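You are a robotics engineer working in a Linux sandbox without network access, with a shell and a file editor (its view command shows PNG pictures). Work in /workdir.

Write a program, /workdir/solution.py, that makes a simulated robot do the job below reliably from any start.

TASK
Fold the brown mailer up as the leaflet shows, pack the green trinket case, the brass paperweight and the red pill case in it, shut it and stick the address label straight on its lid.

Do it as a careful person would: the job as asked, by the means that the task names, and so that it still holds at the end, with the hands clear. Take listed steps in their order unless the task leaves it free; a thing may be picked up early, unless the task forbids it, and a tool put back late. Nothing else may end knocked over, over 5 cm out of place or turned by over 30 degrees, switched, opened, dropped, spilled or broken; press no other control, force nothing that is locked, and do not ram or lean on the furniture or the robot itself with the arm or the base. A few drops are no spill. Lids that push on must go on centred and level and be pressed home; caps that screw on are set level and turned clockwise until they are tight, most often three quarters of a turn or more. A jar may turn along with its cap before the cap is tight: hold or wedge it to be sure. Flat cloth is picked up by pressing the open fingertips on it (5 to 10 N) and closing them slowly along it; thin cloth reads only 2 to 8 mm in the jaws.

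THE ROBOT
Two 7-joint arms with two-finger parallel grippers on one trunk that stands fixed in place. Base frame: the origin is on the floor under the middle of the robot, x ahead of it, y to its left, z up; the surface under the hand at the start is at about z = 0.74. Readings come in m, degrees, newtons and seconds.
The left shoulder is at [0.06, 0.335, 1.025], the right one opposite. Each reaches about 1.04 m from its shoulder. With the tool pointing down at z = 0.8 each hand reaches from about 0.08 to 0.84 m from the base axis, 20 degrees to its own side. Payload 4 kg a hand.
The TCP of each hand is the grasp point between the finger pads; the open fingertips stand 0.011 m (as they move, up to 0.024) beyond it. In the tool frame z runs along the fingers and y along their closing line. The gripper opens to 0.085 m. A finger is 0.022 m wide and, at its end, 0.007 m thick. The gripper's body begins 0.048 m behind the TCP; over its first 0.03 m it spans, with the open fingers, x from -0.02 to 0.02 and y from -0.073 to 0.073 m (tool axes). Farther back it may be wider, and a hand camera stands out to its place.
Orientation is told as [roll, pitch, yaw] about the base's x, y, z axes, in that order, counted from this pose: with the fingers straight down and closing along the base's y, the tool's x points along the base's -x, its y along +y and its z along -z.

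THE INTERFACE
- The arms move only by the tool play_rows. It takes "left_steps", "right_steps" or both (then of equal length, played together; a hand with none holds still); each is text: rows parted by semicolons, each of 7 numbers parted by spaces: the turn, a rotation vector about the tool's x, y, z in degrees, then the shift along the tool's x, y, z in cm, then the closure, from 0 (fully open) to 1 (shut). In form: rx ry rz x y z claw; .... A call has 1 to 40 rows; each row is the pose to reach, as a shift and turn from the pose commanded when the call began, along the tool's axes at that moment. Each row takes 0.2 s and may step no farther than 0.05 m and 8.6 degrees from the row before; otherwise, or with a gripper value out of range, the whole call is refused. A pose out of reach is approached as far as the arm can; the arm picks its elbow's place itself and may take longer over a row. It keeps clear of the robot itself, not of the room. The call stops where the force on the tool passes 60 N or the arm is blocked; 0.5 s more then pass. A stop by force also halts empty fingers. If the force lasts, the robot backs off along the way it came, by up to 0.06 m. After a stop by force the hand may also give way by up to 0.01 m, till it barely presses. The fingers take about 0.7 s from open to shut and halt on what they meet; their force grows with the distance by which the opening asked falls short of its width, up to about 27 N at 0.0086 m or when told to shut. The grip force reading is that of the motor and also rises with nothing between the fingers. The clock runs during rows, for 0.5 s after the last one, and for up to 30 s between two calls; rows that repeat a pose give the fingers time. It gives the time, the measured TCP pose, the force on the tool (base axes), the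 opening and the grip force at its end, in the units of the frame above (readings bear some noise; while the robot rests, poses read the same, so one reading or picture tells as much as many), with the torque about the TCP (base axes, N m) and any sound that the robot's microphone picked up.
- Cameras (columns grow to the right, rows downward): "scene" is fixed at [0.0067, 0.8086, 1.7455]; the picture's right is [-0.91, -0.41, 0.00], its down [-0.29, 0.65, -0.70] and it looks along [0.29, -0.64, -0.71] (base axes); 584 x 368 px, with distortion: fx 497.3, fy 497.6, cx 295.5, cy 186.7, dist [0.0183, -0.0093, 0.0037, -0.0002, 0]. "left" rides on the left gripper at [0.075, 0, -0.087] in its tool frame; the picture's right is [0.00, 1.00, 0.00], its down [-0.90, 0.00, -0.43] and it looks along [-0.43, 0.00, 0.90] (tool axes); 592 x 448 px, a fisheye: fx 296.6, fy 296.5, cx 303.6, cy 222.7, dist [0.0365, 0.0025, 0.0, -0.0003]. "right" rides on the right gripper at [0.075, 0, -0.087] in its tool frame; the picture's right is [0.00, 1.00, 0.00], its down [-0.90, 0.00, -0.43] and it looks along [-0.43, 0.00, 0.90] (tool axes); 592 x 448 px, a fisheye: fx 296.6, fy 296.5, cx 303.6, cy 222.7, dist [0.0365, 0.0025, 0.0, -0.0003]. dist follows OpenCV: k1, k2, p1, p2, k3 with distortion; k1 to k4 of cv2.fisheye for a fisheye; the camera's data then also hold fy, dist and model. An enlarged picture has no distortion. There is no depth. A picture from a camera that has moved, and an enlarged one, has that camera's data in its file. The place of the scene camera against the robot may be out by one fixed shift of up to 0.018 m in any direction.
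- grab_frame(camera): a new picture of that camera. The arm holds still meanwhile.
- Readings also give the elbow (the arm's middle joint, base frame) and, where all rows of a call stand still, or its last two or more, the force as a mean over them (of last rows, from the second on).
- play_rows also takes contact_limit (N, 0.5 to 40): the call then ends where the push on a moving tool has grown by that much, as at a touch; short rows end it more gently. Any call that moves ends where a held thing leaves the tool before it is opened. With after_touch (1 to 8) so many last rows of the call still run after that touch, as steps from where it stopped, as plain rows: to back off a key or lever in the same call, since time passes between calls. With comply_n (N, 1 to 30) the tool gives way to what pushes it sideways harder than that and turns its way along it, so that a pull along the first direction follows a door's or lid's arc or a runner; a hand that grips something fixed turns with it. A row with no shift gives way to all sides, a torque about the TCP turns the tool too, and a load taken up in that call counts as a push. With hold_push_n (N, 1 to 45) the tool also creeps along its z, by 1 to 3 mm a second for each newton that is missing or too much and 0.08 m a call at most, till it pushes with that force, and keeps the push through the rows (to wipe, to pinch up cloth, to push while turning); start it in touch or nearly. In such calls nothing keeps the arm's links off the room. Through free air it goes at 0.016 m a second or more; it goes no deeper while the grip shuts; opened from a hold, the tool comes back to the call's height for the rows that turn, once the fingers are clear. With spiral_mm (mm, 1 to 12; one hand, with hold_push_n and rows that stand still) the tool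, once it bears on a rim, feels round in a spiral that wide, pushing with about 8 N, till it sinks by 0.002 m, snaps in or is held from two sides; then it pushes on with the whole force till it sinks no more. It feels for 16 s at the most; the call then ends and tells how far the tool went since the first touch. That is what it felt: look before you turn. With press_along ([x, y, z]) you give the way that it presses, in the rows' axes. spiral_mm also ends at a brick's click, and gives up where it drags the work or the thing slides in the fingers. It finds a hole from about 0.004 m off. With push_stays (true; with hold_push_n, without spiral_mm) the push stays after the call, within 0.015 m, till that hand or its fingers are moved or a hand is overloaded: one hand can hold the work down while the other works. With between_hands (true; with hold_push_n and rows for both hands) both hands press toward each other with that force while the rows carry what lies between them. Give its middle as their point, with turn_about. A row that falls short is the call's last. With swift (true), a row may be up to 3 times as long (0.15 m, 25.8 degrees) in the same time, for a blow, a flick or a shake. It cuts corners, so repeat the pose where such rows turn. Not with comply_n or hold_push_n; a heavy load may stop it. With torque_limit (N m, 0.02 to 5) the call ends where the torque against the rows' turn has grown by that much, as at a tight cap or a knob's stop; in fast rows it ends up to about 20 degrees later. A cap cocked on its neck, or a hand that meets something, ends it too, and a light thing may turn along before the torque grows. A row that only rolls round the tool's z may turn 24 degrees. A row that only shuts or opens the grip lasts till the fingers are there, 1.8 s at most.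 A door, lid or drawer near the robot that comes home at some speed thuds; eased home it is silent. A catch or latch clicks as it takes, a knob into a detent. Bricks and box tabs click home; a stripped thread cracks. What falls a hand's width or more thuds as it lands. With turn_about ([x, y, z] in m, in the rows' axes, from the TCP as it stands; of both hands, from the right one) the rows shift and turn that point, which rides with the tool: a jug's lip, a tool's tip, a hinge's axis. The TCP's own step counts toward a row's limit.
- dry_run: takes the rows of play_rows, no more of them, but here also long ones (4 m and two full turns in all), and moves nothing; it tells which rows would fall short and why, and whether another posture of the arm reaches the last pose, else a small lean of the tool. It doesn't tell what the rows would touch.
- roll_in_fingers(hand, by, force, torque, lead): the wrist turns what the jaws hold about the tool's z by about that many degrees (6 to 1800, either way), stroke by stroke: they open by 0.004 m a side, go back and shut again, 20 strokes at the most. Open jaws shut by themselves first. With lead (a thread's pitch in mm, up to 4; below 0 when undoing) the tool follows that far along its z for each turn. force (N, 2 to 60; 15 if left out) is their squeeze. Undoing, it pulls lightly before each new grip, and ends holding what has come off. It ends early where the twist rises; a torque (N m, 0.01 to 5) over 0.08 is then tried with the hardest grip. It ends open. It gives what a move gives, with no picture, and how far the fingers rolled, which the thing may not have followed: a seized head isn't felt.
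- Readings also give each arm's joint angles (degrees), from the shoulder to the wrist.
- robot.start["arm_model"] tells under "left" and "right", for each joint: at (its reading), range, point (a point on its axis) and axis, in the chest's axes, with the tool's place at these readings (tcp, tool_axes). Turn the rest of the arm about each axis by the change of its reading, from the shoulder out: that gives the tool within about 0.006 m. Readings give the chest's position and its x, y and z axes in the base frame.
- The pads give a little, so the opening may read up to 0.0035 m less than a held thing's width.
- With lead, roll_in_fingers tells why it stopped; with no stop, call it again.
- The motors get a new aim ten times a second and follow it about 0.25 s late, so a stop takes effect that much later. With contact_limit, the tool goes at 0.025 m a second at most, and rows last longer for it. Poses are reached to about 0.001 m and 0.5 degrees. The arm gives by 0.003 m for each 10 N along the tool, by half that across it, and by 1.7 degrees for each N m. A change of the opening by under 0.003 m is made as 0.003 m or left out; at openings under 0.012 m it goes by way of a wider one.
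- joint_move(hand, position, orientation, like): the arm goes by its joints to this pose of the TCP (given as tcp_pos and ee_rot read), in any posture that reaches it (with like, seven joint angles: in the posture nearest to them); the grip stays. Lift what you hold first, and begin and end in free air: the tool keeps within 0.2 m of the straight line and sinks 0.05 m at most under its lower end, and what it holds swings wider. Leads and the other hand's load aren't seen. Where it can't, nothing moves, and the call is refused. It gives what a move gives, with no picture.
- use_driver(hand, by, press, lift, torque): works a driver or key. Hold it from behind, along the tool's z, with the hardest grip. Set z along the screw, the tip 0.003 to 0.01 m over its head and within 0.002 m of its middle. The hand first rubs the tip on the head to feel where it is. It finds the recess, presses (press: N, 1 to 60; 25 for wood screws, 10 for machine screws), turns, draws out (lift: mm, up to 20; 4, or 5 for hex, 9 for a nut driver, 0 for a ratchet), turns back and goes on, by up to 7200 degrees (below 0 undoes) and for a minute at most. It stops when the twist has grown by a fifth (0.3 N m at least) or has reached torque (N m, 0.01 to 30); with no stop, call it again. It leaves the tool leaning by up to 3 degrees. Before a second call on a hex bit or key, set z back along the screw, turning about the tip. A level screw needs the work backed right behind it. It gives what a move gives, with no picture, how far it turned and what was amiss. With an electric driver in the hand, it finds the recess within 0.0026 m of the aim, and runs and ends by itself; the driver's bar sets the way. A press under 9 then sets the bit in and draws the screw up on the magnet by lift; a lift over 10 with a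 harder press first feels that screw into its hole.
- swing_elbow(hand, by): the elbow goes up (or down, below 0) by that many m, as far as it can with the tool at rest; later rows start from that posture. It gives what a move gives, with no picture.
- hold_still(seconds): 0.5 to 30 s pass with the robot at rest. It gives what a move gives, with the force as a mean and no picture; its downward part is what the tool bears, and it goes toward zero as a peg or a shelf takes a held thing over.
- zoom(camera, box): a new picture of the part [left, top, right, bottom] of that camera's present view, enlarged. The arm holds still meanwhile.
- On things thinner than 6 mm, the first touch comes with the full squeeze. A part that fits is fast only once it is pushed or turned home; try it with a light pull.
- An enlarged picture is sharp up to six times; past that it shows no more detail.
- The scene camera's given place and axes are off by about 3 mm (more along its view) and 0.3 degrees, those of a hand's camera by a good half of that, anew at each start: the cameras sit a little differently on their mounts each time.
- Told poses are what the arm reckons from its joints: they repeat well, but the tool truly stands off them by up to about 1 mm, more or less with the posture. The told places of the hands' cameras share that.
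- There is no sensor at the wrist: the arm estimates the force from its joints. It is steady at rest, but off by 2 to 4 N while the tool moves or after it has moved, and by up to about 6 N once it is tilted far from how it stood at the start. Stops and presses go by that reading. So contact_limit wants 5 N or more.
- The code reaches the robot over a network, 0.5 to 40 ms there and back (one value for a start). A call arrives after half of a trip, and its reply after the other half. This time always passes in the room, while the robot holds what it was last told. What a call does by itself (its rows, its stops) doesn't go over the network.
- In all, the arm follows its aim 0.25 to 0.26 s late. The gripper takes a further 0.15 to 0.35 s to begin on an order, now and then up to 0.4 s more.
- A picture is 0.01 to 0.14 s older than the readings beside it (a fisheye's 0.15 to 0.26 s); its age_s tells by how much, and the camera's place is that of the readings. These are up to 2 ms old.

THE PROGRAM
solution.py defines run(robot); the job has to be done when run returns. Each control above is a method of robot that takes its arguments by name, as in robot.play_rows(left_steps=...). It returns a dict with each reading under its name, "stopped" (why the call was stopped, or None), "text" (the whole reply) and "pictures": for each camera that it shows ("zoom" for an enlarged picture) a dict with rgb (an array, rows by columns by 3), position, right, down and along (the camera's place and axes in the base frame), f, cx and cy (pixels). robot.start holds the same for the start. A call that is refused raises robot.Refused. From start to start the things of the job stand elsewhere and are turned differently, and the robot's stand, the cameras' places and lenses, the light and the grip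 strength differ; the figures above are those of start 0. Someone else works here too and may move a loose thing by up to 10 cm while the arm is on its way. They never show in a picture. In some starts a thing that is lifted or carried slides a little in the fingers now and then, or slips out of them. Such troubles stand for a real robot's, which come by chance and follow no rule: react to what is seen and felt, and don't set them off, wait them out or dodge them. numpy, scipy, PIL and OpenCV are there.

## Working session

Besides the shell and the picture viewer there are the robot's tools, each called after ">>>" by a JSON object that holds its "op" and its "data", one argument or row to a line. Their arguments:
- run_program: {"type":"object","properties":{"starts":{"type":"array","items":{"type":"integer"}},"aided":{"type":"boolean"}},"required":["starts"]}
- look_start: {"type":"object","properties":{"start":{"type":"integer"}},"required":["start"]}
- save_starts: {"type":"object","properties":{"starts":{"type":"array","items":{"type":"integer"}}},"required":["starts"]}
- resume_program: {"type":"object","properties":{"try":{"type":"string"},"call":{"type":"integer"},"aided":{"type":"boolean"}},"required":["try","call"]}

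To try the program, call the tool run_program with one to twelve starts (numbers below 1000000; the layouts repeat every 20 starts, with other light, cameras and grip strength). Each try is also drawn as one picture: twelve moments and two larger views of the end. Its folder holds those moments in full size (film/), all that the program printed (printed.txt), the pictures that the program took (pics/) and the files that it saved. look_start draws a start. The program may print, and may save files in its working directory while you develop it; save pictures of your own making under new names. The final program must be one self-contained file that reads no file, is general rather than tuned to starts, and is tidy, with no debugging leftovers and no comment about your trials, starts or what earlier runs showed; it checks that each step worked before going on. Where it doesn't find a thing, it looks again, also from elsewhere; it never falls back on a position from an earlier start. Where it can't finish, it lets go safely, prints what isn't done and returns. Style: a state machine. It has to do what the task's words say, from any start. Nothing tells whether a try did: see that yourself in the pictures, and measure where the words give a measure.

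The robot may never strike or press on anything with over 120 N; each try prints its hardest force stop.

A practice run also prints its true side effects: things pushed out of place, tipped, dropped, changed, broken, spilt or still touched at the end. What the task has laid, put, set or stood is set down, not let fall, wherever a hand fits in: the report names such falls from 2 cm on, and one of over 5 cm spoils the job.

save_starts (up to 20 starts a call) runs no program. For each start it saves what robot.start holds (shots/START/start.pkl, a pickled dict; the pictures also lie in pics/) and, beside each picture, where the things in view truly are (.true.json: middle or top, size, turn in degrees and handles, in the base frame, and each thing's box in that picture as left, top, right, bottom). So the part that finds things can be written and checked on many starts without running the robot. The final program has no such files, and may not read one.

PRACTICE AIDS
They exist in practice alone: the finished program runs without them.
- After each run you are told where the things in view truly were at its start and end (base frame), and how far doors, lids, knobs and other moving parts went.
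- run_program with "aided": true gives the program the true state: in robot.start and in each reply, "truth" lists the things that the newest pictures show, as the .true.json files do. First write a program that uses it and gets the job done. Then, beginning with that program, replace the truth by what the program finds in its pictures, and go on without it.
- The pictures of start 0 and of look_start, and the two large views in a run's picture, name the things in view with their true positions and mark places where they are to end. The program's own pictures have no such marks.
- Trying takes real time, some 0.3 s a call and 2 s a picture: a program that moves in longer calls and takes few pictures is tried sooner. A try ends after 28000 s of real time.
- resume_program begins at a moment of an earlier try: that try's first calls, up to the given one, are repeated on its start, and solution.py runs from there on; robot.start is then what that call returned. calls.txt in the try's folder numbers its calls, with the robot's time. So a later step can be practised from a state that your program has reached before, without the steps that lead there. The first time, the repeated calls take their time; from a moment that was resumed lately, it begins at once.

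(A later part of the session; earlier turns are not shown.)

>>> {"op": "run_program", "data": {
  "starts": [120,121,122,124,127,130,132,135,137,139]
}}

```text
start 120: the program ran to its end; ended at 744 s after 433 calls; force stops 0; side effects: none; picture: runs/050_start120/film.png
truly, at the start (base frame, m): brown mailer middle [0.448, -0.01, 0.741], turned -55.0 degrees; green trinket case middle [0.625, -0.235, 0.748], turned 74.0 degrees; brown mailer inside top [0.452, -0.008, 0.743], turned -55.0 degrees; brass paperweight middle [0.458, -0.35, 0.748], turned -109.0 degrees; red pill case middle [0.338, -0.247, 0.749], turned 55.0 degrees; address label middle [0.493, 0.333, 0.815], turned -107.0 degrees; brown mailer right front ear middle [0.451, -0.161, 0.741], turned to -0.0 degrees (shut 90.0, open 0.0); brown mailer left back ear middle [0.446, 0.141, 0.741], turned to 0.0 degrees (shut 90.0, open 0.0); brown mailer left outer wall middle [0.372, 0.099, 0.741], turned to -0.0 degrees (shut 90.0, open 0.0); brown mailer right inner wall middle [0.561, -0.171, 0.741], turned to 0.0 degrees (shut 90.0, open 0.0); brown mailer left wall top middle [0.354, 0.125, 0.741], turned to 0.0 degrees (shut 90.0, open 0.0); brown mailer left lid wing middle [0.523, 0.18, 0.741], turned to 0.0 degrees (shut 90.0, open 0.0); brown mailer right wall top middle [0.543, -0.145, 0.741], turned to 0.0 degrees (shut 90.0, open 0.0); brown mailer left inner wall middle [0.336, 0.151, 0.741], turned to 0.0 degrees (shut 90.0, open 0.0); brown mailer right outer wall middle [0.524, -0.119, 0.741], turned to -0.0 degrees (shut 90.0, open 0.0); brown mailer back wall middle [0.519, 0.039, 0.741], turned to -0.0 degrees (shut 90.0, open 0.0)
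truly, at the end (base frame, m): brown mailer middle [0.515, -0.1, 0.741], turned -86.0 degrees; address label middle [0.516, -0.12, 0.799], turned -86.0 degrees; brown mailer right wall top middle [0.521, -0.2, 0.799], turned to 90.9 degrees (shut 90.0, open 0.0); brown mailer lid middle [0.515, -0.1, 0.797], turned to 91.5 degrees (shut 90.0, open 0.0); brown mailer right lid wing middle [0.521, -0.19, 0.776], turned to 95.1 degrees (shut 90.0, open 0.0); brown mailer left wall top middle [0.508, 0.0, 0.8], turned to 89.9 degrees (shut 90.0, open 0.0); brown mailer right inner wall middle [0.521, -0.196, 0.771], turned to 88.4 degrees (shut 90.0, open 0.0); brown mailer right outer wall middle [0.522, -0.203, 0.771], turned to 89.5 degrees (shut 90.0, open 0.0); brown mailer left outer wall middle [0.508, 0.003, 0.771], turned to 89.5 degrees (shut 90.0, open 0.0); brown mailer left lid wing middle [0.51, -0.011, 0.776], turned to 96.6 degrees (shut 90.0, open 0.0); brown mailer back wall middle [0.571, -0.096, 0.771], turned to 90.9 degrees (shut 90.0, open 0.0); brown mailer left inner wall middle [0.508, -0.004, 0.771], turned to 89.4 degrees (shut 90.0, open 0.0); brown mailer front wall middle [0.458, -0.104, 0.77], turned to 89.4 degrees (shut 90.0, open 0.0); brown mailer tuck flap middle [0.461, -0.104, 0.769], turned to 88.0 degrees (shut 90.0, open 0.0); label dispenser middle [0.565, 0.311, 0.782], turned -107.0 degrees; mailer leaflet middle [0.844, -0.035, 0.873], turned -81.0 degrees
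truly, parts that move: brown mailer right front ear turns from 90 (shut) to 0 (open) degrees: -0 at the start, -74.5 to 150 on the way, 89.5 at the end; brown mailer left back ear turns from 90 (shut) to 0 (open) degrees: 0 at the start, -41.7 to 149 on the way, 89.5 at the end; brown mailer left outer wall turns from 90 (shut) to 0 (open) degrees: -0 at the start, -0.1 to 90.5 on the way, 89.5 at the end; brown mailer right inner wall turns from 90 (shut) to 0 (open) degrees: 0 at the start, 0 to 127.2 on the way, 88.4 at the end; brown mailer left wall top turns from 90 (shut) to 0 (open) degrees: 0 at the start, 0 to 92.6 on the way, 89.9 at the end; brown mailer left lid wing turns from 90 (shut) to 0 (open) degrees: 0 at the start, 0 to 168.5 on the way, 96.6 at the end; brown mailer right wall top turns from 90 (shut) to 0 (open) degrees: 0 at the start, 0 to 94 on the way, 90.9 at the end; brown mailer left inner wall turns from 90 (shut) to 0 (open) degrees: 0 at the start, 0 to 128.4 on the way, 89.4 at the end
The mailer is packed and shut; the label lies 0.8 degrees askew.

start 121: the program ran to its end; ended at 743 s after 434 calls; force stops 0; side effects: none; picture: runs/050_start121/film.png
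truly, at the start (base frame, m): brown mailer middle [0.406, -0.052, 0.741], turned -90.0 degrees; green trinket case middle [0.683, -0.174, 0.748], turned -156.0 degrees; brown mailer inside top [0.41, -0.052, 0.743], turned -90.0 degrees; brass paperweight middle [0.533, -0.248, 0.748], turned -153.0 degrees; red pill case middle [0.405, -0.363, 0.749], turned 32.0 degrees; address label middle [0.468, 0.31, 0.815], turned -89.0 degrees; brown mailer left outer wall middle [0.407, 0.081, 0.741], turned to -0.0 degrees (shut 90.0, open 0.0); brown mailer left back ear middle [0.491, 0.073, 0.741], turned to 0.0 degrees (shut 90.0, open 0.0); brown mailer left wall top middle [0.407, 0.113, 0.741], turned to 0.0 degrees (shut 90.0, open 0.0); brown mailer left inner wall middle [0.407, 0.145, 0.741], turned to 0.0 degrees (shut 90.0, open 0.0); brown mailer right inner wall middle [0.404, -0.248, 0.741], turned to 0.0 degrees (shut 90.0, open 0.0); brown mailer right wall top middle [0.405, -0.216, 0.741], turned to 0.0 degrees (shut 90.0, open 0.0); brown mailer right back ear middle [0.489, -0.177, 0.741], turned to 0.0 degrees (shut 90.0, open 0.0); brown mailer right outer wall middle [0.405, -0.184, 0.741], turned to -0.0 degrees (shut 90.0, open 0.0); brown mailer left front ear middle [0.323, 0.074, 0.741], turned to -0.0 degrees (shut 90.0, open 0.0); brown mailer left lid wing middle [0.577, 0.06, 0.741], turned to 0.0 degrees (shut 90.0, open 0.0)
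truly, at the end (base frame, m): brown mailer middle [0.519, -0.111, 0.741], turned -87.0 degrees; address label middle [0.519, -0.131, 0.799], turned -87.0 degrees; brown mailer right wall top middle [0.524, -0.211, 0.799], turned to 91.0 degrees (shut 90.0, open 0.0); brown mailer lid middle [0.519, -0.111, 0.797], turned to 91.5 degrees (shut 90.0, open 0.0); brown mailer right lid wing middle [0.524, -0.201, 0.776], turned to 94.6 degrees (shut 90.0, open 0.0); brown mailer left wall top middle [0.513, -0.011, 0.8], turned to 86.4 degrees (shut 90.0, open 0.0); brown mailer right inner wall middle [0.524, -0.207, 0.771], turned to 88.3 degrees (shut 90.0, open 0.0); brown mailer right outer wall middle [0.525, -0.215, 0.771], turned to 89.5 degrees (shut 90.0, open 0.0); brown mailer back wall middle [0.574, -0.108, 0.771], turned to 90.9 degrees (shut 90.0, open 0.0); brown mailer left outer wall middle [0.513, -0.008, 0.771], turned to 89.5 degrees (shut 90.0, open 0.0); brown mailer left lid wing middle [0.514, -0.021, 0.776], turned to 94.5 degrees (shut 90.0, open 0.0); brown mailer left inner wall middle [0.513, -0.015, 0.771], turned to 92.9 degrees (shut 90.0, open 0.0); brown mailer tuck flap middle [0.465, -0.114, 0.769], turned to 88.1 degrees (shut 90.0, open 0.0); brown mailer front wall middle [0.462, -0.115, 0.77], turned to 89.4 degrees (shut 90.0, open 0.0); label dispenser middle [0.543, 0.31, 0.782], turned -89.0 degrees; mailer leaflet middle [0.895, -0.052, 0.873], turned -94.0 degrees
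truly, parts that move: brown mailer left outer wall turns from 90 (shut) to 0 (open) degrees: -0 at the start, -0.1 to 90.5 on the way, 89.5 at the end; brown mailer left back ear turns from 90 (shut) to 0 (open) degrees: 0 at the start, -39.5 to 148 on the way, 89.5 at the end; brown mailer left wall top turns from 90 (shut) to 0 (open) degrees: 0 at the start, 0 to 89 on the way, 86.4 at the end; brown mailer left inner wall turns from 90 (shut) to 0 (open) degrees: 0 at the start, 0 to 126.7 on the way, 92.9 at the end; brown mailer right inner wall turns from 90 (shut) to 0 (open) degrees: 0 at the start, 0 to 128.6 on the way, 88.3 at the end; brown mailer right wall top turns from 90 (shut) to 0 (open) degrees: 0 at the start, 0 to 94 on the way, 91 at the end; brown mailer right back ear turns from 90 (shut) to 0 (open) degrees: 0 at the start, -39.5 to 149.2 on the way, 89.5 at the end; brown mailer right outer wall turns from 90 (shut) to 0 (open) degrees: -0 at the start, -0.1 to 90.5 on the way, 89.5 at the end
The mailer is packed and shut; the label lies 0.1 degrees askew.

start 122: the program ran to its end; ended at 751 s after 438 calls; force stops 0; side effects: none; picture: runs/050_start122/film.png
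truly, at the start (base frame, m): brown mailer middle [0.436, 0.076, 0.741], turned -61.0 degrees; green trinket case middle [0.383, -0.179, 0.748], turned 96.0 degrees; brown mailer inside top [0.439, 0.078, 0.743], turned -61.0 degrees; brass paperweight middle [0.556, -0.254, 0.748], turned 69.0 degrees; red pill case middle [0.648, -0.172, 0.749], turned -112.0 degrees; address label middle [0.35, 0.4, 0.815], turned -94.0 degrees; brown mailer right inner wall middle [0.532, -0.095, 0.741], turned to 0.0 degrees (shut 90.0, open 0.0); brown mailer right wall top middle [0.517, -0.067, 0.741], turned to 0.0 degrees (shut 90.0, open 0.0); brown mailer right front ear middle [0.424, -0.074, 0.741], turned to -0.0 degrees (shut 90.0, open 0.0); brown mailer right outer wall middle [0.501, -0.039, 0.741], turned to -0.0 degrees (shut 90.0, open 0.0); brown mailer left back ear middle [0.448, 0.226, 0.741], turned to 0.0 degrees (shut 90.0, open 0.0); brown mailer left lid wing middle [0.528, 0.258, 0.741], turned to 0.0 degrees (shut 90.0, open 0.0); brown mailer back wall middle [0.51, 0.118, 0.741], turned to -0.0 degrees (shut 90.0, open 0.0); brown mailer lid middle [0.583, 0.159, 0.741], turned to -0.0 degrees (shut 90.0, open 0.0); brown mailer right back ear middle [0.57, 0.009, 0.741], turned to 0.0 degrees (shut 90.0, open 0.0); label dispenser middle [0.425, 0.395, 0.782], turned -94.0 degrees
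truly, at the end (base frame, m): brown mailer middle [0.515, -0.092, 0.741], turned -88.0 degrees; address label middle [0.518, -0.111, 0.799], turned -87.0 degrees; brown mailer right wall top middle [0.519, -0.192, 0.799], turned to 91.5 degrees (shut 90.0, open 0.0); brown mailer lid middle [0.516, -0.092, 0.797], turned to 91.5 degrees (shut 90.0, open 0.0); brown mailer right lid wing middle [0.519, -0.181, 0.776], turned to 96.7 degrees (shut 90.0, open 0.0); brown mailer left wall top middle [0.511, 0.008, 0.8], turned to 90.1 degrees (shut 90.0, open 0.0); brown mailer right inner wall middle [0.519, -0.188, 0.771], turned to 87.8 degrees (shut 90.0, open 0.0); brown mailer right outer wall middle [0.519, -0.195, 0.771], turned to 89.5 degrees (shut 90.0, open 0.0); brown mailer left outer wall middle [0.511, 0.011, 0.771], turned to 89.5 degrees (shut 90.0, open 0.0); brown mailer back wall middle [0.571, -0.09, 0.771], turned to 90.9 degrees (shut 90.0, open 0.0); brown mailer left lid wing middle [0.512, -0.003, 0.776], turned to 96.8 degrees (shut 90.0, open 0.0); brown mailer left inner wall middle [0.511, 0.004, 0.771], turned to 89.2 degrees (shut 90.0, open 0.0); brown mailer tuck flap middle [0.461, -0.094, 0.769], turned to 88.0 degrees (shut 90.0, open 0.0); brown mailer front wall middle [0.458, -0.094, 0.77], turned to 89.4 degrees (shut 90.0, open 0.0); label dispenser middle [0.425, 0.395, 0.782], turned -94.0 degrees; mailer leaflet middle [0.871, 0.097, 0.873], turned -101.0 degrees
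truly, parts that move: brown mailer right inner wall turns from 90 (shut) to 0 (open) degrees: 0 at the start, 0 to 128.1 on the way, 87.8 at the end; brown mailer right wall top turns from 90 (shut) to 0 (open) degrees: 0 at the start, 0 to 94.1 on the way, 91.5 at the end; brown mailer right front ear turns from 90 (shut) to 0 (open) degrees: -0 at the start, -74.1 to 150.1 on the way, 89.5 at the end; brown mailer right outer wall turns from 90 (shut) to 0 (open) degrees: -0 at the start, -0.1 to 90.5 on the way, 89.5 at the end; brown mailer left back ear turns from 90 (shut) to 0 (open) degrees: 0 at the start, -42.3 to 150.9 on the way, 89.5 at the end; brown mailer left lid wing turns from 90 (shut) to 0 (open) degrees: 0 at the start, 0 to 168.5 on the way, 96.8 at the end; brown mailer back wall turns from 90 (shut) to 0 (open) degrees: -0 at the start, -0 to 151.7 on the way, 90.9 at the end; brown mailer lid turns from 90 (shut) to 0 (open) degrees: -0 at the start, -17.6 to 91.5 on the way, 91.5 at the end
The mailer is packed and shut; the label lies 0.9 degrees askew.

start 124: the program ran to its end; ended at 739 s after 436 calls; force stops 0; side effects: none; picture: runs/050_start124/film.png
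truly, at the start (base frame, m): brown mailer middle [0.432, 0.124, 0.741], turned -81.0 degrees; green trinket case middle [0.651, -0.071, 0.748], turned -139.0 degrees; brown mailer inside top [0.436, 0.125, 0.743], turned -81.0 degrees; brass paperweight middle [0.337, -0.184, 0.748], turned -6.0 degrees; red pill case middle [0.502, -0.138, 0.749], turned -131.0 degrees; address label middle [0.354, 0.39, 0.815], turned -62.0 degrees; brown mailer right inner wall middle [0.464, -0.07, 0.741], turned to 0.0 degrees (shut 90.0, open 0.0); brown mailer right wall top middle [0.459, -0.038, 0.741], turned to 0.0 degrees (shut 90.0, open 0.0); brown mailer right outer wall middle [0.453, -0.006, 0.741], turned to -0.0 degrees (shut 90.0, open 0.0); brown mailer right back ear middle [0.535, 0.015, 0.741], turned to 0.0 degrees (shut 90.0, open 0.0); brown mailer left back ear middle [0.494, 0.261, 0.741], turned to 0.0 degrees (shut 90.0, open 0.0); brown mailer right front ear middle [0.369, -0.013, 0.741], turned to -0.0 degrees (shut 90.0, open 0.0); brown mailer left outer wall middle [0.41, 0.255, 0.741], turned to -0.0 degrees (shut 90.0, open 0.0); brown mailer left lid wing middle [0.581, 0.264, 0.741], turned to 0.0 degrees (shut 90.0, open 0.0); brown mailer back wall middle [0.516, 0.138, 0.741], turned to -0.0 degrees (shut 90.0, open 0.0); brown mailer left wall top middle [0.404, 0.287, 0.741], turned to 0.0 degrees (shut 90.0, open 0.0)
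truly, at the end (base frame, m): address label middle [0.518, -0.112, 0.799], turned -87.0 degrees; brown mailer lid middle [0.516, -0.09, 0.797], turned to 91.5 degrees (shut 90.0, open 0.0); brown mailer left wall top middle [0.51, 0.01, 0.8], turned to 89.8 degrees (shut 90.0, open 0.0); brown mailer right wall top middle [0.521, -0.19, 0.799], turned to 91.4 degrees (shut 90.0, open 0.0); brown mailer left lid wing middle [0.511, -0.001, 0.776], turned to 96.4 degrees (shut 90.0, open 0.0); brown mailer left inner wall middle [0.51, 0.006, 0.771], turned to 89.5 degrees (shut 90.0, open 0.0); brown mailer back wall middle [0.571, -0.087, 0.771], turned to 90.9 degrees (shut 90.0, open 0.0); brown mailer left outer wall middle [0.51, 0.013, 0.771], turned to 89.5 degrees (shut 90.0, open 0.0); brown mailer tuck flap middle [0.462, -0.093, 0.769], turned to 88.0 degrees (shut 90.0, open 0.0); brown mailer front wall middle [0.459, -0.093, 0.77], turned to 89.4 degrees (shut 90.0, open 0.0); brown mailer right outer wall middle [0.521, -0.194, 0.771], turned to 89.5 degrees (shut 90.0, open 0.0); brown mailer right lid wing middle [0.521, -0.18, 0.776], turned to 96.5 degrees (shut 90.0, open 0.0); brown mailer right inner wall middle [0.521, -0.186, 0.771], turned to 87.9 degrees (shut 90.0, open 0.0); mailer leaflet middle [0.859, 0.07, 0.873], turned -91.0 degrees
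truly, parts that move: brown mailer right inner wall turns from 90 (shut) to 0 (open) degrees: 0 at the start, 0 to 127.8 on the way, 87.9 at the end; brown mailer right wall top turns from 90 (shut) to 0 (open) degrees: 0 at the start, 0 to 93.3 on the way, 91.4 at the end; brown mailer right outer wall turns from 90 (shut) to 0 (open) degrees: -0 at the start, -0 to 90.5 on the way, 89.5 at the end; brown mailer right back ear turns from 90 (shut) to 0 (open) degrees: 0 at the start, -41.6 to 149.5 on the way, 89.5 at the end; brown mailer left back ear turns from 90 (shut) to 0 (open) degrees: 0 at the start, -41.6 to 150.3 on the way, 89.5 at the end; brown mailer right front ear turns from 90 (shut) to 0 (open) degrees: -0 at the start, -73.6 to 147.7 on the way, 89.5 at the end; brown mailer left outer wall turns from 90 (shut) to 0 (open) degrees: -0 at the start, -0.1 to 90.5 on the way, 89.5 at the end; brown mailer left lid wing turns from 90 (shut) to 0 (open) degrees: 0 at the start, 0 to 165.4 on the way, 96.4 at the end
The mailer is packed and shut; the label lies -0.1 degrees askew.

start 127: the program ran to its end; ended at 777 s after 451 calls; force stops 0; side effects: none; picture: runs/050_start127/film.png
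truly, at the start (base frame, m): brown mailer middle [0.498, -0.06, 0.741], turned -53.0 degrees; green trinket case middle [0.715, -0.242, 0.748], turned 90.0 degrees; brown mailer inside top [0.501, -0.058, 0.743], turned -53.0 degrees; brass paperweight middle [0.496, -0.298, 0.748], turned -66.0 degrees; red pill case middle [0.388, -0.33, 0.749], turned 95.0 degrees; address label middle [0.611, 0.217, 0.815], turned -60.0 degrees; brown mailer left back ear middle [0.491, 0.09, 0.741], turned to 0.0 degrees (shut 90.0, open 0.0); brown mailer back wall middle [0.566, -0.009, 0.741], turned to -0.0 degrees (shut 90.0, open 0.0); brown mailer left lid wing middle [0.567, 0.132, 0.741], turned to 0.0 degrees (shut 90.0, open 0.0); brown mailer lid middle [0.634, 0.041, 0.741], turned to -0.0 degrees (shut 90.0, open 0.0); brown mailer right front ear middle [0.504, -0.211, 0.741], turned to -0.0 degrees (shut 90.0, open 0.0); brown mailer left outer wall middle [0.419, 0.046, 0.741], turned to -0.0 degrees (shut 90.0, open 0.0); brown mailer left wall top middle [0.399, 0.072, 0.741], turned to 0.0 degrees (shut 90.0, open 0.0); brown mailer tuck flap middle [0.698, 0.089, 0.741], turned to -0.0 degrees (shut 90.0, open 0.0); brown mailer left inner wall middle [0.38, 0.098, 0.741], turned to 0.0 degrees (shut 90.0, open 0.0); label dispenser middle [0.675, 0.255, 0.782], turned -60.0 degrees
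truly, at the end (base frame, m): brown mailer middle [0.526, -0.073, 0.741], turned -87.0 degrees; address label middle [0.531, -0.091, 0.799], turned -86.0 degrees; brown mailer right wall top middle [0.532, -0.173, 0.799], turned to 92.0 degrees (shut 90.0, open 0.0); brown mailer lid middle [0.527, -0.073, 0.797], turned to 91.5 degrees (shut 90.0, open 0.0); brown mailer right lid wing middle [0.532, -0.163, 0.776], turned to 95.9 degrees (shut 90.0, open 0.0); brown mailer left wall top middle [0.521, 0.027, 0.8], turned to 90.2 degrees (shut 90.0, open 0.0); brown mailer right inner wall middle [0.532, -0.169, 0.771], turned to 87.3 degrees (shut 90.0, open 0.0); brown mailer right outer wall middle [0.532, -0.177, 0.771], turned to 89.5 degrees (shut 90.0, open 0.0); brown mailer back wall middle [0.582, -0.07, 0.771], turned to 90.9 degrees (shut 90.0, open 0.0); brown mailer left outer wall middle [0.52, 0.03, 0.771], turned to 89.5 degrees (shut 90.0, open 0.0); brown mailer left lid wing middle [0.522, 0.016, 0.776], turned to 96.6 degrees (shut 90.0, open 0.0); brown mailer left inner wall middle [0.521, 0.023, 0.771], turned to 89.1 degrees (shut 90.0, open 0.0); brown mailer tuck flap middle [0.473, -0.076, 0.769], turned to 88.1 degrees (shut 90.0, open 0.0); brown mailer front wall middle [0.47, -0.076, 0.77], turned to 89.4 degrees (shut 90.0, open 0.0); label dispenser middle [0.675, 0.255, 0.782], turned -60.0 degrees
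truly, parts that move: brown mailer left back ear turns from 90 (shut) to 0 (open) degrees: 0 at the start, -41.6 to 150.3 on the way, 89.5 at the end; brown mailer back wall turns from 90 (shut) to 0 (open) degrees: -0 at the start, -0 to 151.5 on the way, 90.9 at the end; brown mailer left lid wing turns from 90 (shut) to 0 (open) degrees: 0 at the start, 0 to 167.2 on the way, 96.6 at the end; brown mailer lid turns from 90 (shut) to 0 (open) degrees: -0 at the start, -17.3 to 91.5 on the way, 91.5 at the end; brown mailer right front ear turns from 90 (shut) to 0 (open) degrees: -0 at the start, -74.4 to 150.1 on the way, 89.5 at the end; brown mailer left outer wall turns from 90 (shut) to 0 (open) degrees: -0 at the start, -0.1 to 90.5 on the way, 89.5 at the end; brown mailer left wall top turns from 90 (shut) to 0 (open) degrees: 0 at the start, 0 to 93 on the way, 90.2 at the end; brown mailer tuck flap turns from 90 (shut) to 0 (open) degrees: -0 at the start, -0 to 120.3 on the way, 88.1 at the end
The mailer is packed and shut; the label lies 1.1 degrees askew.

start 130: the program ran to its end; ended at 780 s after 460 calls; force stops 0; side effects: none; picture: runs/050_start130/film.png
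truly, at the start (base frame, m): brown mailer middle [0.538, -0.006, 0.741], turned -101.0 degrees; green trinket case middle [0.665, -0.27, 0.748], turned -66.0 degrees; brown mailer inside top [0.542, -0.007, 0.743], turned -101.0 degrees; brass paperweight middle [0.525, -0.457, 0.748], turned -92.0 degrees; red pill case middle [0.476, -0.336, 0.749], turned -20.0 degrees; address label middle [0.642, 0.188, 0.815], turned -64.0 degrees; brown mailer front wall middle [0.455, 0.01, 0.741], turned to 0.0 degrees (shut 90.0, open 0.0); brown mailer left front ear middle [0.479, 0.132, 0.741], turned to -0.0 degrees (shut 90.0, open 0.0); brown mailer left outer wall middle [0.564, 0.124, 0.741], turned to -0.0 degrees (shut 90.0, open 0.0); brown mailer left wall top middle [0.57, 0.156, 0.741], turned to 0.0 degrees (shut 90.0, open 0.0); brown mailer left inner wall middle [0.576, 0.187, 0.741], turned to 0.0 degrees (shut 90.0, open 0.0); brown mailer right inner wall middle [0.501, -0.199, 0.741], turned to 0.0 degrees (shut 90.0, open 0.0); brown mailer right front ear middle [0.432, -0.113, 0.741], turned to -0.0 degrees (shut 90.0, open 0.0); brown mailer left back ear middle [0.645, 0.1, 0.741], turned to 0.0 degrees (shut 90.0, open 0.0); brown mailer back wall middle [0.622, -0.023, 0.741], turned to -0.0 degrees (shut 90.0, open 0.0); brown mailer right wall top middle [0.507, -0.168, 0.741], turned to 0.0 degrees (shut 90.0, open 0.0)
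truly, at the end (base frame, m): brown mailer middle [0.524, -0.07, 0.741], turned -87.0 degrees; address label middle [0.528, -0.089, 0.799], turned -85.0 degrees; brown mailer right wall top middle [0.53, -0.17, 0.799], turned to 91.1 degrees (shut 90.0, open 0.0); brown mailer lid middle [0.525, -0.07, 0.797], turned to 91.5 degrees (shut 90.0, open 0.0); brown mailer right lid wing middle [0.53, -0.16, 0.776], turned to 96.3 degrees (shut 90.0, open 0.0); brown mailer left wall top middle [0.519, 0.03, 0.8], turned to 86.6 degrees (shut 90.0, open 0.0); brown mailer right inner wall middle [0.53, -0.167, 0.771], turned to 88.2 degrees (shut 90.0, open 0.0); brown mailer right outer wall middle [0.53, -0.174, 0.771], turned to 89.5 degrees (shut 90.0, open 0.0); brown mailer left outer wall middle [0.519, 0.033, 0.771], turned to 89.5 degrees (shut 90.0, open 0.0); brown mailer back wall middle [0.58, -0.067, 0.771], turned to 90.9 degrees (shut 90.0, open 0.0); brown mailer left lid wing middle [0.52, 0.019, 0.776], turned to 96.3 degrees (shut 90.0, open 0.0); brown mailer left inner wall middle [0.519, 0.026, 0.771], turned to 92.6 degrees (shut 90.0, open 0.0); brown mailer tuck flap middle [0.471, -0.073, 0.769], turned to 88.0 degrees (shut 90.0, open 0.0); brown mailer front wall middle [0.468, -0.073, 0.77], turned to 89.4 degrees (shut 90.0, open 0.0); label dispenser middle [0.709, 0.221, 0.782], turned -64.0 degrees
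truly, parts that move: brown mailer front wall turns from 90 (shut) to 0 (open) degrees: 0 at the start, -0.1 to 159.6 on the way, 89.4 at the end; brown mailer left front ear turns from 90 (shut) to 0 (open) degrees: -0 at the start, -74 to 151.7 on the way, 89.5 at the end; brown mailer left outer wall turns from 90 (shut) to 0 (open) degrees: -0 at the start, -0.1 to 90.5 on the way, 89.5 at the end; brown mailer left wall top turns from 90 (shut) to 0 (open) degrees: 0 at the start, 0 to 90.2 on the way, 86.6 at the end; brown mailer left inner wall turns from 90 (shut) to 0 (open) degrees: 0 at the start, 0 to 128 on the way, 92.6 at the end; brown mailer right inner wall turns from 90 (shut) to 0 (open) degrees: 0 at the start, 0 to 128.7 on the way, 88.2 at the end; brown mailer right front ear turns from 90 (shut) to 0 (open) degrees: -0 at the start, -74 to 149.2 on the way, 89.5 at the end; brown mailer left back ear turns from 90 (shut) to 0 (open) degrees: 0 at the start, -41.8 to 149.7 on the way, 89.5 at the end
Could not lay the blank out: the brass paperweight is not in the fingers.
The mailer is packed and shut; the label lies 2.2 degrees askew.

start 132: the program ran to its end; ended at 1005 s after 530 calls; force stops 0; side effects: none; picture: runs/050_start132/film.png
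truly, at the start (base frame, m): brown mailer middle [0.473, -0.004, 0.741], turned -103.0 degrees; green trinket case middle [0.748, -0.225, 0.748], turned 125.0 degrees; brown mailer inside top [0.477, -0.005, 0.743], turned -103.0 degrees; brass paperweight middle [0.552, -0.42, 0.748], turned 144.0 degrees; red pill case middle [0.379, -0.263, 0.749], turned 3.0 degrees; address label middle [0.642, 0.205, 0.815], turned -120.0 degrees; brown mailer left wall top middle [0.511, 0.157, 0.741], turned to 0.0 degrees (shut 90.0, open 0.0); brown mailer left inner wall middle [0.518, 0.187, 0.741], turned to 0.0 degrees (shut 90.0, open 0.0); brown mailer left outer wall middle [0.503, 0.125, 0.741], turned to -0.0 degrees (shut 90.0, open 0.0); brown mailer left back ear middle [0.583, 0.098, 0.741], turned to 0.0 degrees (shut 90.0, open 0.0); brown mailer left front ear middle [0.42, 0.137, 0.741], turned to -0.0 degrees (shut 90.0, open 0.0); label dispenser middle [0.707, 0.168, 0.782], turned -120.0 degrees; brown mailer left lid wing middle [0.665, 0.067, 0.741], turned to 0.0 degrees (shut 90.0, open 0.0); brown mailer back wall middle [0.556, -0.024, 0.741], turned to -0.0 degrees (shut 90.0, open 0.0); brown mailer front wall middle [0.39, 0.016, 0.741], turned to 0.0 degrees (shut 90.0, open 0.0); brown mailer lid middle [0.638, -0.043, 0.741], turned to -0.0 degrees (shut 90.0, open 0.0)
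truly, at the end (base frame, m): brown mailer inside top [0.434, 0.038, 0.743], turned -95.0 degrees; address label middle [0.648, 0.217, 0.815], turned -125.0 degrees; label dispenser middle [0.709, 0.174, 0.782], turned -125.0 degrees; brown mailer left wall top middle [0.438, 0.138, 0.8], turned to 87.9 degrees (shut 90.0, open 0.0); brown mailer left lid wing middle [0.438, 0.126, 0.776], turned to 98.4 degrees (shut 90.0, open 0.0); brown mailer lid middle [0.43, 0.038, 0.797], turned to 91.3 degrees (shut 90.0, open 0.0); brown mailer left inner wall middle [0.438, 0.134, 0.771], turned to 91.4 degrees (shut 90.0, open 0.0); brown mailer left outer wall middle [0.438, 0.141, 0.771], turned to 89.5 degrees (shut 90.0, open 0.0); brown mailer back wall middle [0.486, 0.033, 0.771], turned to 91.1 degrees (shut 90.0, open 0.0); brown mailer right wall top middle [0.422, -0.062, 0.799], turned to 91.3 degrees (shut 90.0, open 0.0); brown mailer front wall middle [0.373, 0.043, 0.77], turned to 89.2 degrees (shut 90.0, open 0.0); brown mailer right inner wall middle [0.422, -0.058, 0.771], turned to 88.0 degrees (shut 90.0, open 0.0); brown mailer right outer wall middle [0.421, -0.065, 0.771], turned to 89.5 degrees (shut 90.0, open 0.0)
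truly, parts that move: brown mailer left wall top turns from 90 (shut) to 0 (open) degrees: 0 at the start, 0 to 91.5 on the way, 87.9 at the end; brown mailer left inner wall turns from 90 (shut) to 0 (open) degrees: 0 at the start, 0 to 127.8 on the way, 91.4 at the end; brown mailer left outer wall turns from 90 (shut) to 0 (open) degrees: -0 at the start, -0.1 to 90.5 on the way, 89.5 at the end; brown mailer left back ear turns from 90 (shut) to 0 (open) degrees: 0 at the start, -44.9 to 151 on the way, 89.5 at the end; brown mailer left front ear turns from 90 (shut) to 0 (open) degrees: -0 at the start, -73.6 to 150.4 on the way, 89.5 at the end; brown mailer left lid wing turns from 90 (shut) to 0 (open) degrees: 0 at the start, 0 to 168.6 on the way, 98.4 at the end; brown mailer back wall turns from 90 (shut) to 0 (open) degrees: -0 at the start, -0 to 152.4 on the way, 91.1 at the end; brown mailer front wall turns from 90 (shut) to 0 (open) degrees: 0 at the start, -0.1 to 159.5 on the way, 89.2 at the end
Could not lay the blank out: the mailer does not slide.
Could not take the label: a move ended early (out of reach).
Could not take the label: a move ended early (out of reach).
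Could not take the label: a move ended early (out of reach).
Could not take the label: a move ended early (out of reach).
Could not take the label: a move ended early (out of reach).
Could not take the label: a move ended early (out of reach).
Not done: take the label; stick the label on; press the label down; check the result.

start 135: the program ran to its end; ended at 796 s after 476 calls; force stops 0; side effects: none; picture: runs/050_start135/film.png
truly, at the start (base frame, m): brown mailer middle [0.482, 0.016, 0.741], turned -90.0 degrees; green trinket case middle [0.529, -0.37, 0.748], turned -73.0 degrees; brown mailer inside top [0.486, 0.016, 0.743], turned -90.0 degrees; brass paperweight middle [0.67, -0.165, 0.748], turned -21.0 degrees; red pill case middle [0.391, -0.294, 0.749], turned -93.0 degrees; address label middle [0.564, 0.278, 0.815], turned -63.0 degrees; brown mailer left back ear middle [0.566, 0.14, 0.741], turned to 0.0 degrees (shut 90.0, open 0.0); brown mailer left outer wall middle [0.482, 0.148, 0.741], turned to -0.0 degrees (shut 90.0, open 0.0); brown mailer left wall top middle [0.482, 0.181, 0.741], turned to 0.0 degrees (shut 90.0, open 0.0); brown mailer left inner wall middle [0.483, 0.213, 0.741], turned to 0.0 degrees (shut 90.0, open 0.0); brown mailer left lid wing middle [0.652, 0.128, 0.741], turned to 0.0 degrees (shut 90.0, open 0.0); brown mailer left front ear middle [0.398, 0.141, 0.741], turned to -0.0 degrees (shut 90.0, open 0.0); brown mailer back wall middle [0.567, 0.016, 0.741], turned to -0.0 degrees (shut 90.0, open 0.0); label dispenser middle [0.631, 0.312, 0.782], turned -63.0 degrees; brown mailer lid middle [0.651, 0.015, 0.741], turned to -0.0 degrees (shut 90.0, open 0.0); brown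 mailer front wall middle [0.396, 0.016, 0.741], turned to 0.0 degrees (shut 90.0, open 0.0)
truly, at the end (base frame, m): brown mailer middle [0.523, -0.071, 0.741], turned -86.0 degrees; address label middle [0.528, -0.089, 0.799], turned -85.0 degrees; brown mailer right wall top middle [0.531, -0.171, 0.799], turned to 90.7 degrees (shut 90.0, open 0.0); brown mailer lid middle [0.524, -0.071, 0.797], turned to 91.5 degrees (shut 90.0, open 0.0); brown mailer right lid wing middle [0.531, -0.161, 0.776], turned to 93.9 degrees (shut 90.0, open 0.0); brown mailer left wall top middle [0.516, 0.029, 0.8], turned to 87.6 degrees (shut 90.0, open 0.0); brown mailer right inner wall middle [0.53, -0.167, 0.771], turned to 88.6 degrees (shut 90.0, open 0.0); brown mailer right outer wall middle [0.531, -0.174, 0.771], turned to 89.5 degrees (shut 90.0, open 0.0); brown mailer left outer wall middle [0.516, 0.032, 0.771], turned to 89.5 degrees (shut 90.0, open 0.0); brown mailer left lid wing middle [0.517, 0.019, 0.776], turned to 95.3 degrees (shut 90.0, open 0.0); brown mailer back wall middle [0.579, -0.067, 0.771], turned to 90.9 degrees (shut 90.0, open 0.0); brown mailer left inner wall middle [0.516, 0.025, 0.771], turned to 91.7 degrees (shut 90.0, open 0.0); brown mailer tuck flap middle [0.47, -0.075, 0.769], turned to 88.0 degrees (shut 90.0, open 0.0); brown mailer front wall middle [0.467, -0.075, 0.77], turned to 89.4 degrees (shut 90.0, open 0.0); label dispenser middle [0.631, 0.312, 0.782], turned -63.0 degrees; mailer leaflet middle [0.902, -0.121, 0.873], turned -101.0 degrees
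truly, parts that move: brown mailer left back ear turns from 90 (shut) to 0 (open) degrees: 0 at the start, -40.8 to 149.4 on the way, 89.5 at the end; brown mailer left outer wall turns from 90 (shut) to 0 (open) degrees: -0 at the start, -0.1 to 90.5 on the way, 89.5 at the end; brown mailer left wall top turns from 90 (shut) to 0 (open) degrees: 0 at the start, 0 to 90.4 on the way, 87.6 at the end; brown mailer left inner wall turns from 90 (shut) to 0 (open) degrees: 0 at the start, 0 to 127.6 on the way, 91.7 at the end; brown mailer left lid wing turns from 90 (shut) to 0 (open) degrees: 0 at the start, 0 to 166.5 on the way, 95.3 at the end; brown mailer left front ear turns from 90 (shut) to 0 (open) degrees: -0 at the start, -73.2 to 150.2 on the way, 89.5 at the end; brown mailer back wall turns from 90 (shut) to 0 (open) degrees: -0 at the start, -0 to 151.4 on the way, 90.9 at the end; brown mailer lid turns from 90 (shut) to 0 (open) degrees: -0 at the start, -17.6 to 91.5 on the way, 91.5 at the end
Could not pack the trinket case: a move ended early (stopped in row 8 (right hand): the held thing left the tool; the commanded pose is now the measured one).
The mailer is packed and shut; the label lies 0.9 degrees askew.

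start 137: the program ran to its end; ended at 775 s after 446 calls; force stops 0; side effects: none; picture: runs/050_start137/film.png
truly, at the start (base frame, m): brown mailer middle [0.465, -0.03, 0.741], turned -80.0 degrees; green trinket case middle [0.428, -0.292, 0.748], turned 169.0 degrees; brown mailer inside top [0.469, -0.029, 0.743], turned -80.0 degrees; brass paperweight middle [0.452, -0.435, 0.748], turned 36.0 degrees; red pill case middle [0.613, -0.27, 0.749], turned -16.0 degrees; address label middle [0.355, 0.284, 0.815], turned -108.0 degrees; brown mailer right inner wall middle [0.5, -0.224, 0.741], turned to 0.0 degrees (shut 90.0, open 0.0); brown mailer left back ear middle [0.526, 0.108, 0.741], turned to 0.0 degrees (shut 90.0, open 0.0); brown mailer right wall top middle [0.494, -0.192, 0.741], turned to 0.0 degrees (shut 90.0, open 0.0); brown mailer back wall middle [0.55, -0.015, 0.741], turned to -0.0 degrees (shut 90.0, open 0.0); brown mailer left lid wing middle [0.613, 0.111, 0.741], turned to 0.0 degrees (shut 90.0, open 0.0); brown mailer left outer wall middle [0.442, 0.1, 0.741], turned to -0.0 degrees (shut 90.0, open 0.0); brown mailer lid middle [0.632, 0.0, 0.741], turned to -0.0 degrees (shut 90.0, open 0.0); brown mailer left wall top middle [0.436, 0.132, 0.741], turned to 0.0 degrees (shut 90.0, open 0.0); brown mailer right outer wall middle [0.489, -0.161, 0.741], turned to -0.0 degrees (shut 90.0, open 0.0); brown mailer right front ear middle [0.404, -0.168, 0.741], turned to -0.0 degrees (shut 90.0, open 0.0)
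truly, at the end (base frame, m): brown mailer middle [0.524, -0.072, 0.741], turned -86.0 degrees; address label middle [0.526, -0.091, 0.799], turned -87.0 degrees; brown mailer right wall top middle [0.531, -0.172, 0.799], turned to 90.9 degrees (shut 90.0, open 0.0); brown mailer lid middle [0.525, -0.072, 0.797], turned to 91.5 degrees (shut 90.0, open 0.0); brown mailer right lid wing middle [0.53, -0.162, 0.776], turned to 95.3 degrees (shut 90.0, open 0.0); brown mailer left wall top middle [0.517, 0.028, 0.8], turned to 90.1 degrees (shut 90.0, open 0.0); brown mailer right inner wall middle [0.53, -0.169, 0.771], turned to 88.3 degrees (shut 90.0, open 0.0); brown mailer right outer wall middle [0.531, -0.176, 0.771], turned to 89.5 degrees (shut 90.0, open 0.0); brown mailer left outer wall middle [0.517, 0.031, 0.771], turned to 89.5 degrees (shut 90.0, open 0.0); brown mailer back wall middle [0.58, -0.069, 0.771], turned to 90.9 degrees (shut 90.0, open 0.0); brown mailer left lid wing middle [0.519, 0.017, 0.776], turned to 95.9 degrees (shut 90.0, open 0.0); brown mailer left inner wall middle [0.517, 0.024, 0.771], turned to 89.2 degrees (shut 90.0, open 0.0); brown mailer front wall middle [0.467, -0.076, 0.77], turned to 89.4 degrees (shut 90.0, open 0.0); brown mailer tuck flap middle [0.47, -0.076, 0.769], turned to 88.0 degrees (shut 90.0, open 0.0); label dispenser middle [0.426, 0.261, 0.782], turned -108.0 degrees; mailer leaflet middle [0.897, -0.075, 0.873], turned -104.0 degrees
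truly, parts that move: brown mailer right inner wall turns from 90 (shut) to 0 (open) degrees: 0 at the start, 0 to 128.7 on the way, 88.3 at the end; brown mailer left back ear turns from 90 (shut) to 0 (open) degrees: 0 at the start, -41.7 to 149.3 on the way, 89.5 at the end; brown mailer right wall top turns from 90 (shut) to 0 (open) degrees: 0 at the start, 0 to 92.7 on the way, 90.9 at the end; brown mailer back wall turns from 90 (shut) to 0 (open) degrees: -0 at the start, -0 to 151.6 on the way, 90.9 at the end; brown mailer left lid wing turns from 90 (shut) to 0 (open) degrees: 0 at the start, 0 to 165.4 on the way, 95.9 at the end; brown mailer left outer wall turns from 90 (shut) to 0 (open) degrees: -0 at the start, -0.1 to 90.5 on the way, 89.5 at the end; brown mailer lid turns from 90 (shut) to 0 (open) degrees: -0 at the start, -17.7 to 91.5 on the way, 91.5 at the end; brown mailer left wall top turns from 90 (shut) to 0 (open) degrees: 0 at the start, -0.1 to 93.7 on the way, 90.1 at the end
The mailer is packed and shut; the label lies 0.3 degrees askew.

start 139: the program ran to its end; ended at 785 s after 463 calls; force stops 0; side effects: none; picture: runs/050_start139/film.png
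truly, at the start (base frame, m): brown mailer middle [0.436, -0.073, 0.741], turned -59.0 degrees; green trinket case middle [0.565, -0.316, 0.748], turned 148.0 degrees; brown mailer inside top [0.44, -0.071, 0.743], turned -59.0 degrees; brass paperweight middle [0.483, -0.383, 0.748], turned -82.0 degrees; red pill case middle [0.585, -0.408, 0.749], turned -179.0 degrees; address label middle [0.495, 0.23, 0.815], turned -105.0 degrees; brown mailer left outer wall middle [0.368, 0.041, 0.741], turned to -0.0 degrees (shut 90.0, open 0.0); brown mailer left wall top middle [0.351, 0.068, 0.741], turned to 0.0 degrees (shut 90.0, open 0.0); brown mailer left front ear middle [0.3, -0.01, 0.741], turned to -0.0 degrees (shut 90.0, open 0.0); brown mailer left back ear middle [0.444, 0.077, 0.741], turned to 0.0 degrees (shut 90.0, open 0.0); brown mailer left inner wall middle [0.335, 0.095, 0.741], turned to 0.0 degrees (shut 90.0, open 0.0); brown mailer front wall middle [0.364, -0.117, 0.741], turned to 0.0 degrees (shut 90.0, open 0.0); brown mailer back wall middle [0.51, -0.029, 0.741], turned to -0.0 degrees (shut 90.0, open 0.0); brown mailer left lid wing middle [0.524, 0.112, 0.741], turned to 0.0 degrees (shut 90.0, open 0.0); brown mailer lid middle [0.582, 0.015, 0.741], turned to -0.0 degrees (shut 90.0, open 0.0); brown mailer right outer wall middle [0.505, -0.186, 0.741], turned to -0.0 degrees (shut 90.0, open 0.0)
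truly, at the end (base frame, m): brown mailer middle [0.523, -0.073, 0.741], turned -86.0 degrees; address label middle [0.525, -0.091, 0.799], turned -86.0 degrees; brown mailer right wall top middle [0.531, -0.173, 0.8], turned to 89.0 degrees (shut 90.0, open 0.0); brown mailer lid middle [0.524, -0.073, 0.797], turned to 91.5 degrees (shut 90.0, open 0.0); brown mailer right lid wing middle [0.53, -0.163, 0.776], turned to 94.5 degrees (shut 90.0, open 0.0); brown mailer left wall top middle [0.516, 0.027, 0.8], turned to 89.1 degrees (shut 90.0, open 0.0); brown mailer right inner wall middle [0.53, -0.169, 0.771], turned to 90.3 degrees (shut 90.0, open 0.0); brown mailer right outer wall middle [0.531, -0.176, 0.771], turned to 89.5 degrees (shut 90.0, open 0.0); brown mailer back wall middle [0.579, -0.069, 0.771], turned to 90.9 degrees (shut 90.0, open 0.0); brown mailer left outer wall middle [0.516, 0.03, 0.771], turned to 89.5 degrees (shut 90.0, open 0.0); brown mailer left lid wing middle [0.517, 0.016, 0.776], turned to 96.1 degrees (shut 90.0, open 0.0); brown mailer left inner wall middle [0.516, 0.023, 0.771], turned to 90.2 degrees (shut 90.0, open 0.0); brown mailer tuck flap middle [0.47, -0.077, 0.769], turned to 88.0 degrees (shut 90.0, open 0.0); brown mailer front wall middle [0.467, -0.077, 0.77], turned to 89.4 degrees (shut 90.0, open 0.0); label dispenser middle [0.567, 0.21, 0.782], turned -105.0 degrees; mailer leaflet middle [0.856, -0.098, 0.873], turned -98.0 degrees
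truly, parts that move: brown mailer left outer wall turns from 90 (shut) to 0 (open) degrees: -0 at the start, -0.1 to 90.5 on the way, 89.5 at the end; brown mailer left wall top turns from 90 (shut) to 0 (open) degrees: 0 at the start, 0 to 92.5 on the way, 89.1 at the end; brown mailer left front ear turns from 90 (shut) to 0 (open) degrees: -0 at the start, -74.3 to 150.8 on the way, 89.5 at the end; brown mailer left back ear turns from 90 (shut) to 0 (open) degrees: 0 at the start, -41.1 to 150.3 on the way, 89.5 at the end; brown mailer left inner wall turns from 90 (shut) to 0 (open) degrees: 0 at the start, 0 to 127.8 on the way, 90.2 at the end; brown mailer front wall turns from 90 (shut) to 0 (open) degrees: 0 at the start, 0 to 159.7 on the way, 89.4 at the end; brown mailer back wall turns from 90 (shut) to 0 (open) degrees: -0 at the start, -0.1 to 151.4 on the way, 90.9 at the end; brown mailer left lid wing turns from 90 (shut) to 0 (open) degrees: 0 at the start, 0 to 166.3 on the way, 96.1 at the end
Could not pack the paperweight: the brass paperweight is not in the fingers.
The mailer is packed and shut; the label lies 0.7 degrees askew.
```

```bash
cd /workdir; sed -n 284,370p dev/job.py; sed -n 1,66p dev/plan.py
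```

```text
    def clear_items(self):
        """Sets aside the items that lie where the mailer is going to be."""
        waiting = [n for n in ITEM_SIZE if n not in self.packed]
        for name in waiting:
            if name not in self.items:
                self.seek_item(name)
        for name in sorted(waiting, key=lambda n: self.items[n].origin[1]):
            if room_for_items(self.places, self.items[name].origin)[0] < 42:
                self.world_travel({"left": Pose(vec(480, 260, TABLE + 270), turn(Z, 15) @ TOOL_DOWN)})
                self.set_aside(name)

    # Holding the mailer

    def press_down(self, hand, spot, force):
        self.move({hand: spot.moved(4 * Z)}, 160)
        self.move({hand: spot.moved(-(2.5 + force / 2.1) * Z)}, 25)
        self.watch(8)

    def hold_floor(self, side):
        if self.holder != side:
            self.leave_floor()
            spot = touching(vec(side * 28, -12, CARD / 2), Z, leaning(side, 12))
            self.approach({HAND_OF[side]: spot.moved(95 * Z), HAND_OF[-side]: self.ready(-side)})
            self.press_down(HAND_OF[side], spot, 20)
            self.holder = side

    def leave_floor(self):
        if self.holder:
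            side, self.holder = self.holder, None
            spot = self.now(HAND_OF[side])
            self.move({HAND_OF[side]: [Pose(vec(*spot.tip[:2], 100), spot.axes), self.ready(side)]}, 200)

    def carry_along(self, goal, poses):
        """Moves the hands as if they were fixed to the mailer while it goes to `goal`."""
        self.world_move({h: [f.pose(p) for f in between(self.box, goal, 4)[1:]] for h, p in poses.items()}, 80, spin=20)
        self.mailer.update(x=goal.origin[0], y=goal.origin[1], yaw=goal.yaw)
        self.box = goal

    def slide_flat(self, goal):
        """Two shut fingers in opposite inner corners of the outline take the blank along between them."""
        def corners(gap, height):
            return {hand: Pose(vec(side * (163.5 + gap), side * (65 + gap), height),
                               turn(X, 3 * side - 3) @ aim(-Z, -side * X))
                    for side, hand in HAND_OF.items()}

        self.approach(corners(5, 110))
        self.move(corners(5, 30))
        self.watch(8)
        self.move(corners(5, 5), 80)
        self.move(corners(5, 0), 13)
        self.move(corners(0.8, 0), 30)
        self.carry_along(goal, corners(0.8, 0))
        self.move({h: [p, p.moved(110 * Z)] for h, p in corners(5, 2).items()})

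    def slide_raised(self, goal):
        """The right hand takes the mailer along by its front wall."""
        grip = Pose(vec(28, -HALF_DEPTH, 36), aim(-Z, -X), 34)
        self.leave_floor()
        self.approach({"right": grip.moved(85 * Z), "left": self.ready(-1).moved(vec(-45, 0, 50))})
        self.move({"right": [grip, grip.opened(0), grip.opened(0)]}, 120)
        if not 0.8 < self.arms.width("right") < 6:
            raise Trouble("the front wall is not in the fingers")
        self.carry_along(goal, {"right": grip.opened(0), "left": self.now("left")})
        self.move({"right": [grip, grip, grip.moved(85 * Z)]}, 120)

    def make_room(self, stage):
        places = [self.box]
        for later in list(STAGES)[list(STAGES).index(stage):]:
            places.append(self.table.workplace(places[-1], later))
            if places[-1] is None:
                raise Trouble("there is no room to work in")
        self.places = between(self.box, places[1], 4) + places[2:]
        self.clear_items()
        for _ in range(3):
            if np.linalg.norm(places[1].origin - self.box.origin) < 9 and abs(wrap(places[1].yaw - self.box.yaw)) < 3:
                return
            if self.mailer["front wall"] < 8:
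                self.slide_flat(places[1])
            elif self.mailer["front wall"] > 75:
                self.slide_raised(places[1])
            else:
                return
            self.look()
        raise Trouble("the mailer does not slide")

    # Folding



# Rectangles (left, front, right, back) in the mailer's frame. For each stage of the folding: what the card covers,
# what card and hands sweep below the height of the dispenser, and the place that suits both arms best.
STAGES = {
    "flat": ([(-228, -60, 228, 60), (-153, -115, 153, 115), (-141, 115, 141, 218), (-88, 218, 88, 276)],
             [(-250, -120, 250, 70), (-165, 60, 165, 230), (-100, 200, 285, 285)], (470, -60)),
    "left side": ([(-228, -60, 228, 60), (-153, -115, 153, 115)],
                  [(-368, -95, 300, 85), (-290, -240, 290, 175)], (515, -90)),
    "right side": ([(-110, -62, 228, 62)], [(-165, -180, 360, 175)], (520, -70))}
ITEM_ROOM = [(-260, -150, 250, 125), (100, -15, 305, 60), (-150, 100, 225, 280)]


def between(start, goal, count):
    turned = wrap(goal.yaw - start.yaw)
    return [Frame(start.origin + k * (goal.origin - start.origin), start.yaw + k * turned)
            for k in np.linspace(0, 1, count)]


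def room_for_items(frames, points):
    return np.min([clearance(f, ITEM_ROOM, points) for f in frames], 0)


def room_for_fingers(name, frame, other, place):
    """How far the other item lies from the fingers that open round the named one along the frame's x."""
    reach = ITEM_SIZE[name][0] / 2 + 23
    return clearance(frame, [(-reach, -12, reach, 12)], place.origin + ITEM_BODY[other].points @ place.axes.T).min()


class Table:
    """What stands round the work and must be left as it is."""

    def __init__(self, edge, label, leaflet):
        self.edge, self.label, self.leaflet = edge, label, leaflet

    def dispenser(self, with_label):
        """Points round the dispenser's foot, and round the label that juts out over it."""
        front = -LABEL_LENGTH / 2 if with_label else 10
        return np.array([self.label.point(x, y, 0) for x in (-42, 0, 42) for y in np.linspace(front, 138, 6)])

    def workplace(self, start, stage):
        """Where to slide the mailer so that both arms reach it and nothing stands in their way."""
        area, room, (best_x, best_y) = STAGES[stage]
        leaflet = self.leaflet[self.leaflet[:, 0] < self.leaflet[:, 0].min(initial=np.inf) + 70][::3]
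        foot, tall = np.vstack([self.dispenser(False), leaflet]), np.vstack([self.dispenser(True), leaflet])
        had = min(12.0, clearance(start, area, foot).min())

        def cost(place):
            x, y = place.origin[:2]
            over = place.point(15, -HALF_DEPTH - WALL, 0)[0] - self.edge
            if over < -25 or (stage == "flat" and -8 < over < 28):
                return np.inf
            reach = np.linalg.norm((place.point(28, 0, 0) - SHOULDER["left"])[:2])
            return (0.5 * abs(x - best_x) + 5 * max(0, best_x - 25 - x)
                    + 0.3 * abs(y - best_y) + 5 * max(0, reach - 690)
                    + (max(0, best_y - 35 - y) if stage == "right side" else 0) + abs(place.yaw + 87) ** 2 / 3
                    + 6 * max(0, -clearance(place, room, tall).min()) + (0 if place is start else 20))

        places = [Frame((x, y, TABLE), yaw)
                  for yaw in (-94, -87, -80) for y in range(-280, 41, 10) for x in range(400, 561, 10)]
        for place in sorted([start] + places, key=cost):
            on_the_way = between(start, place, 8)
            if cost(place) < np.inf and all(clearance(f, area, foot).min() >= had - 3 for f in on_the_way):
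                return place
        return None
```

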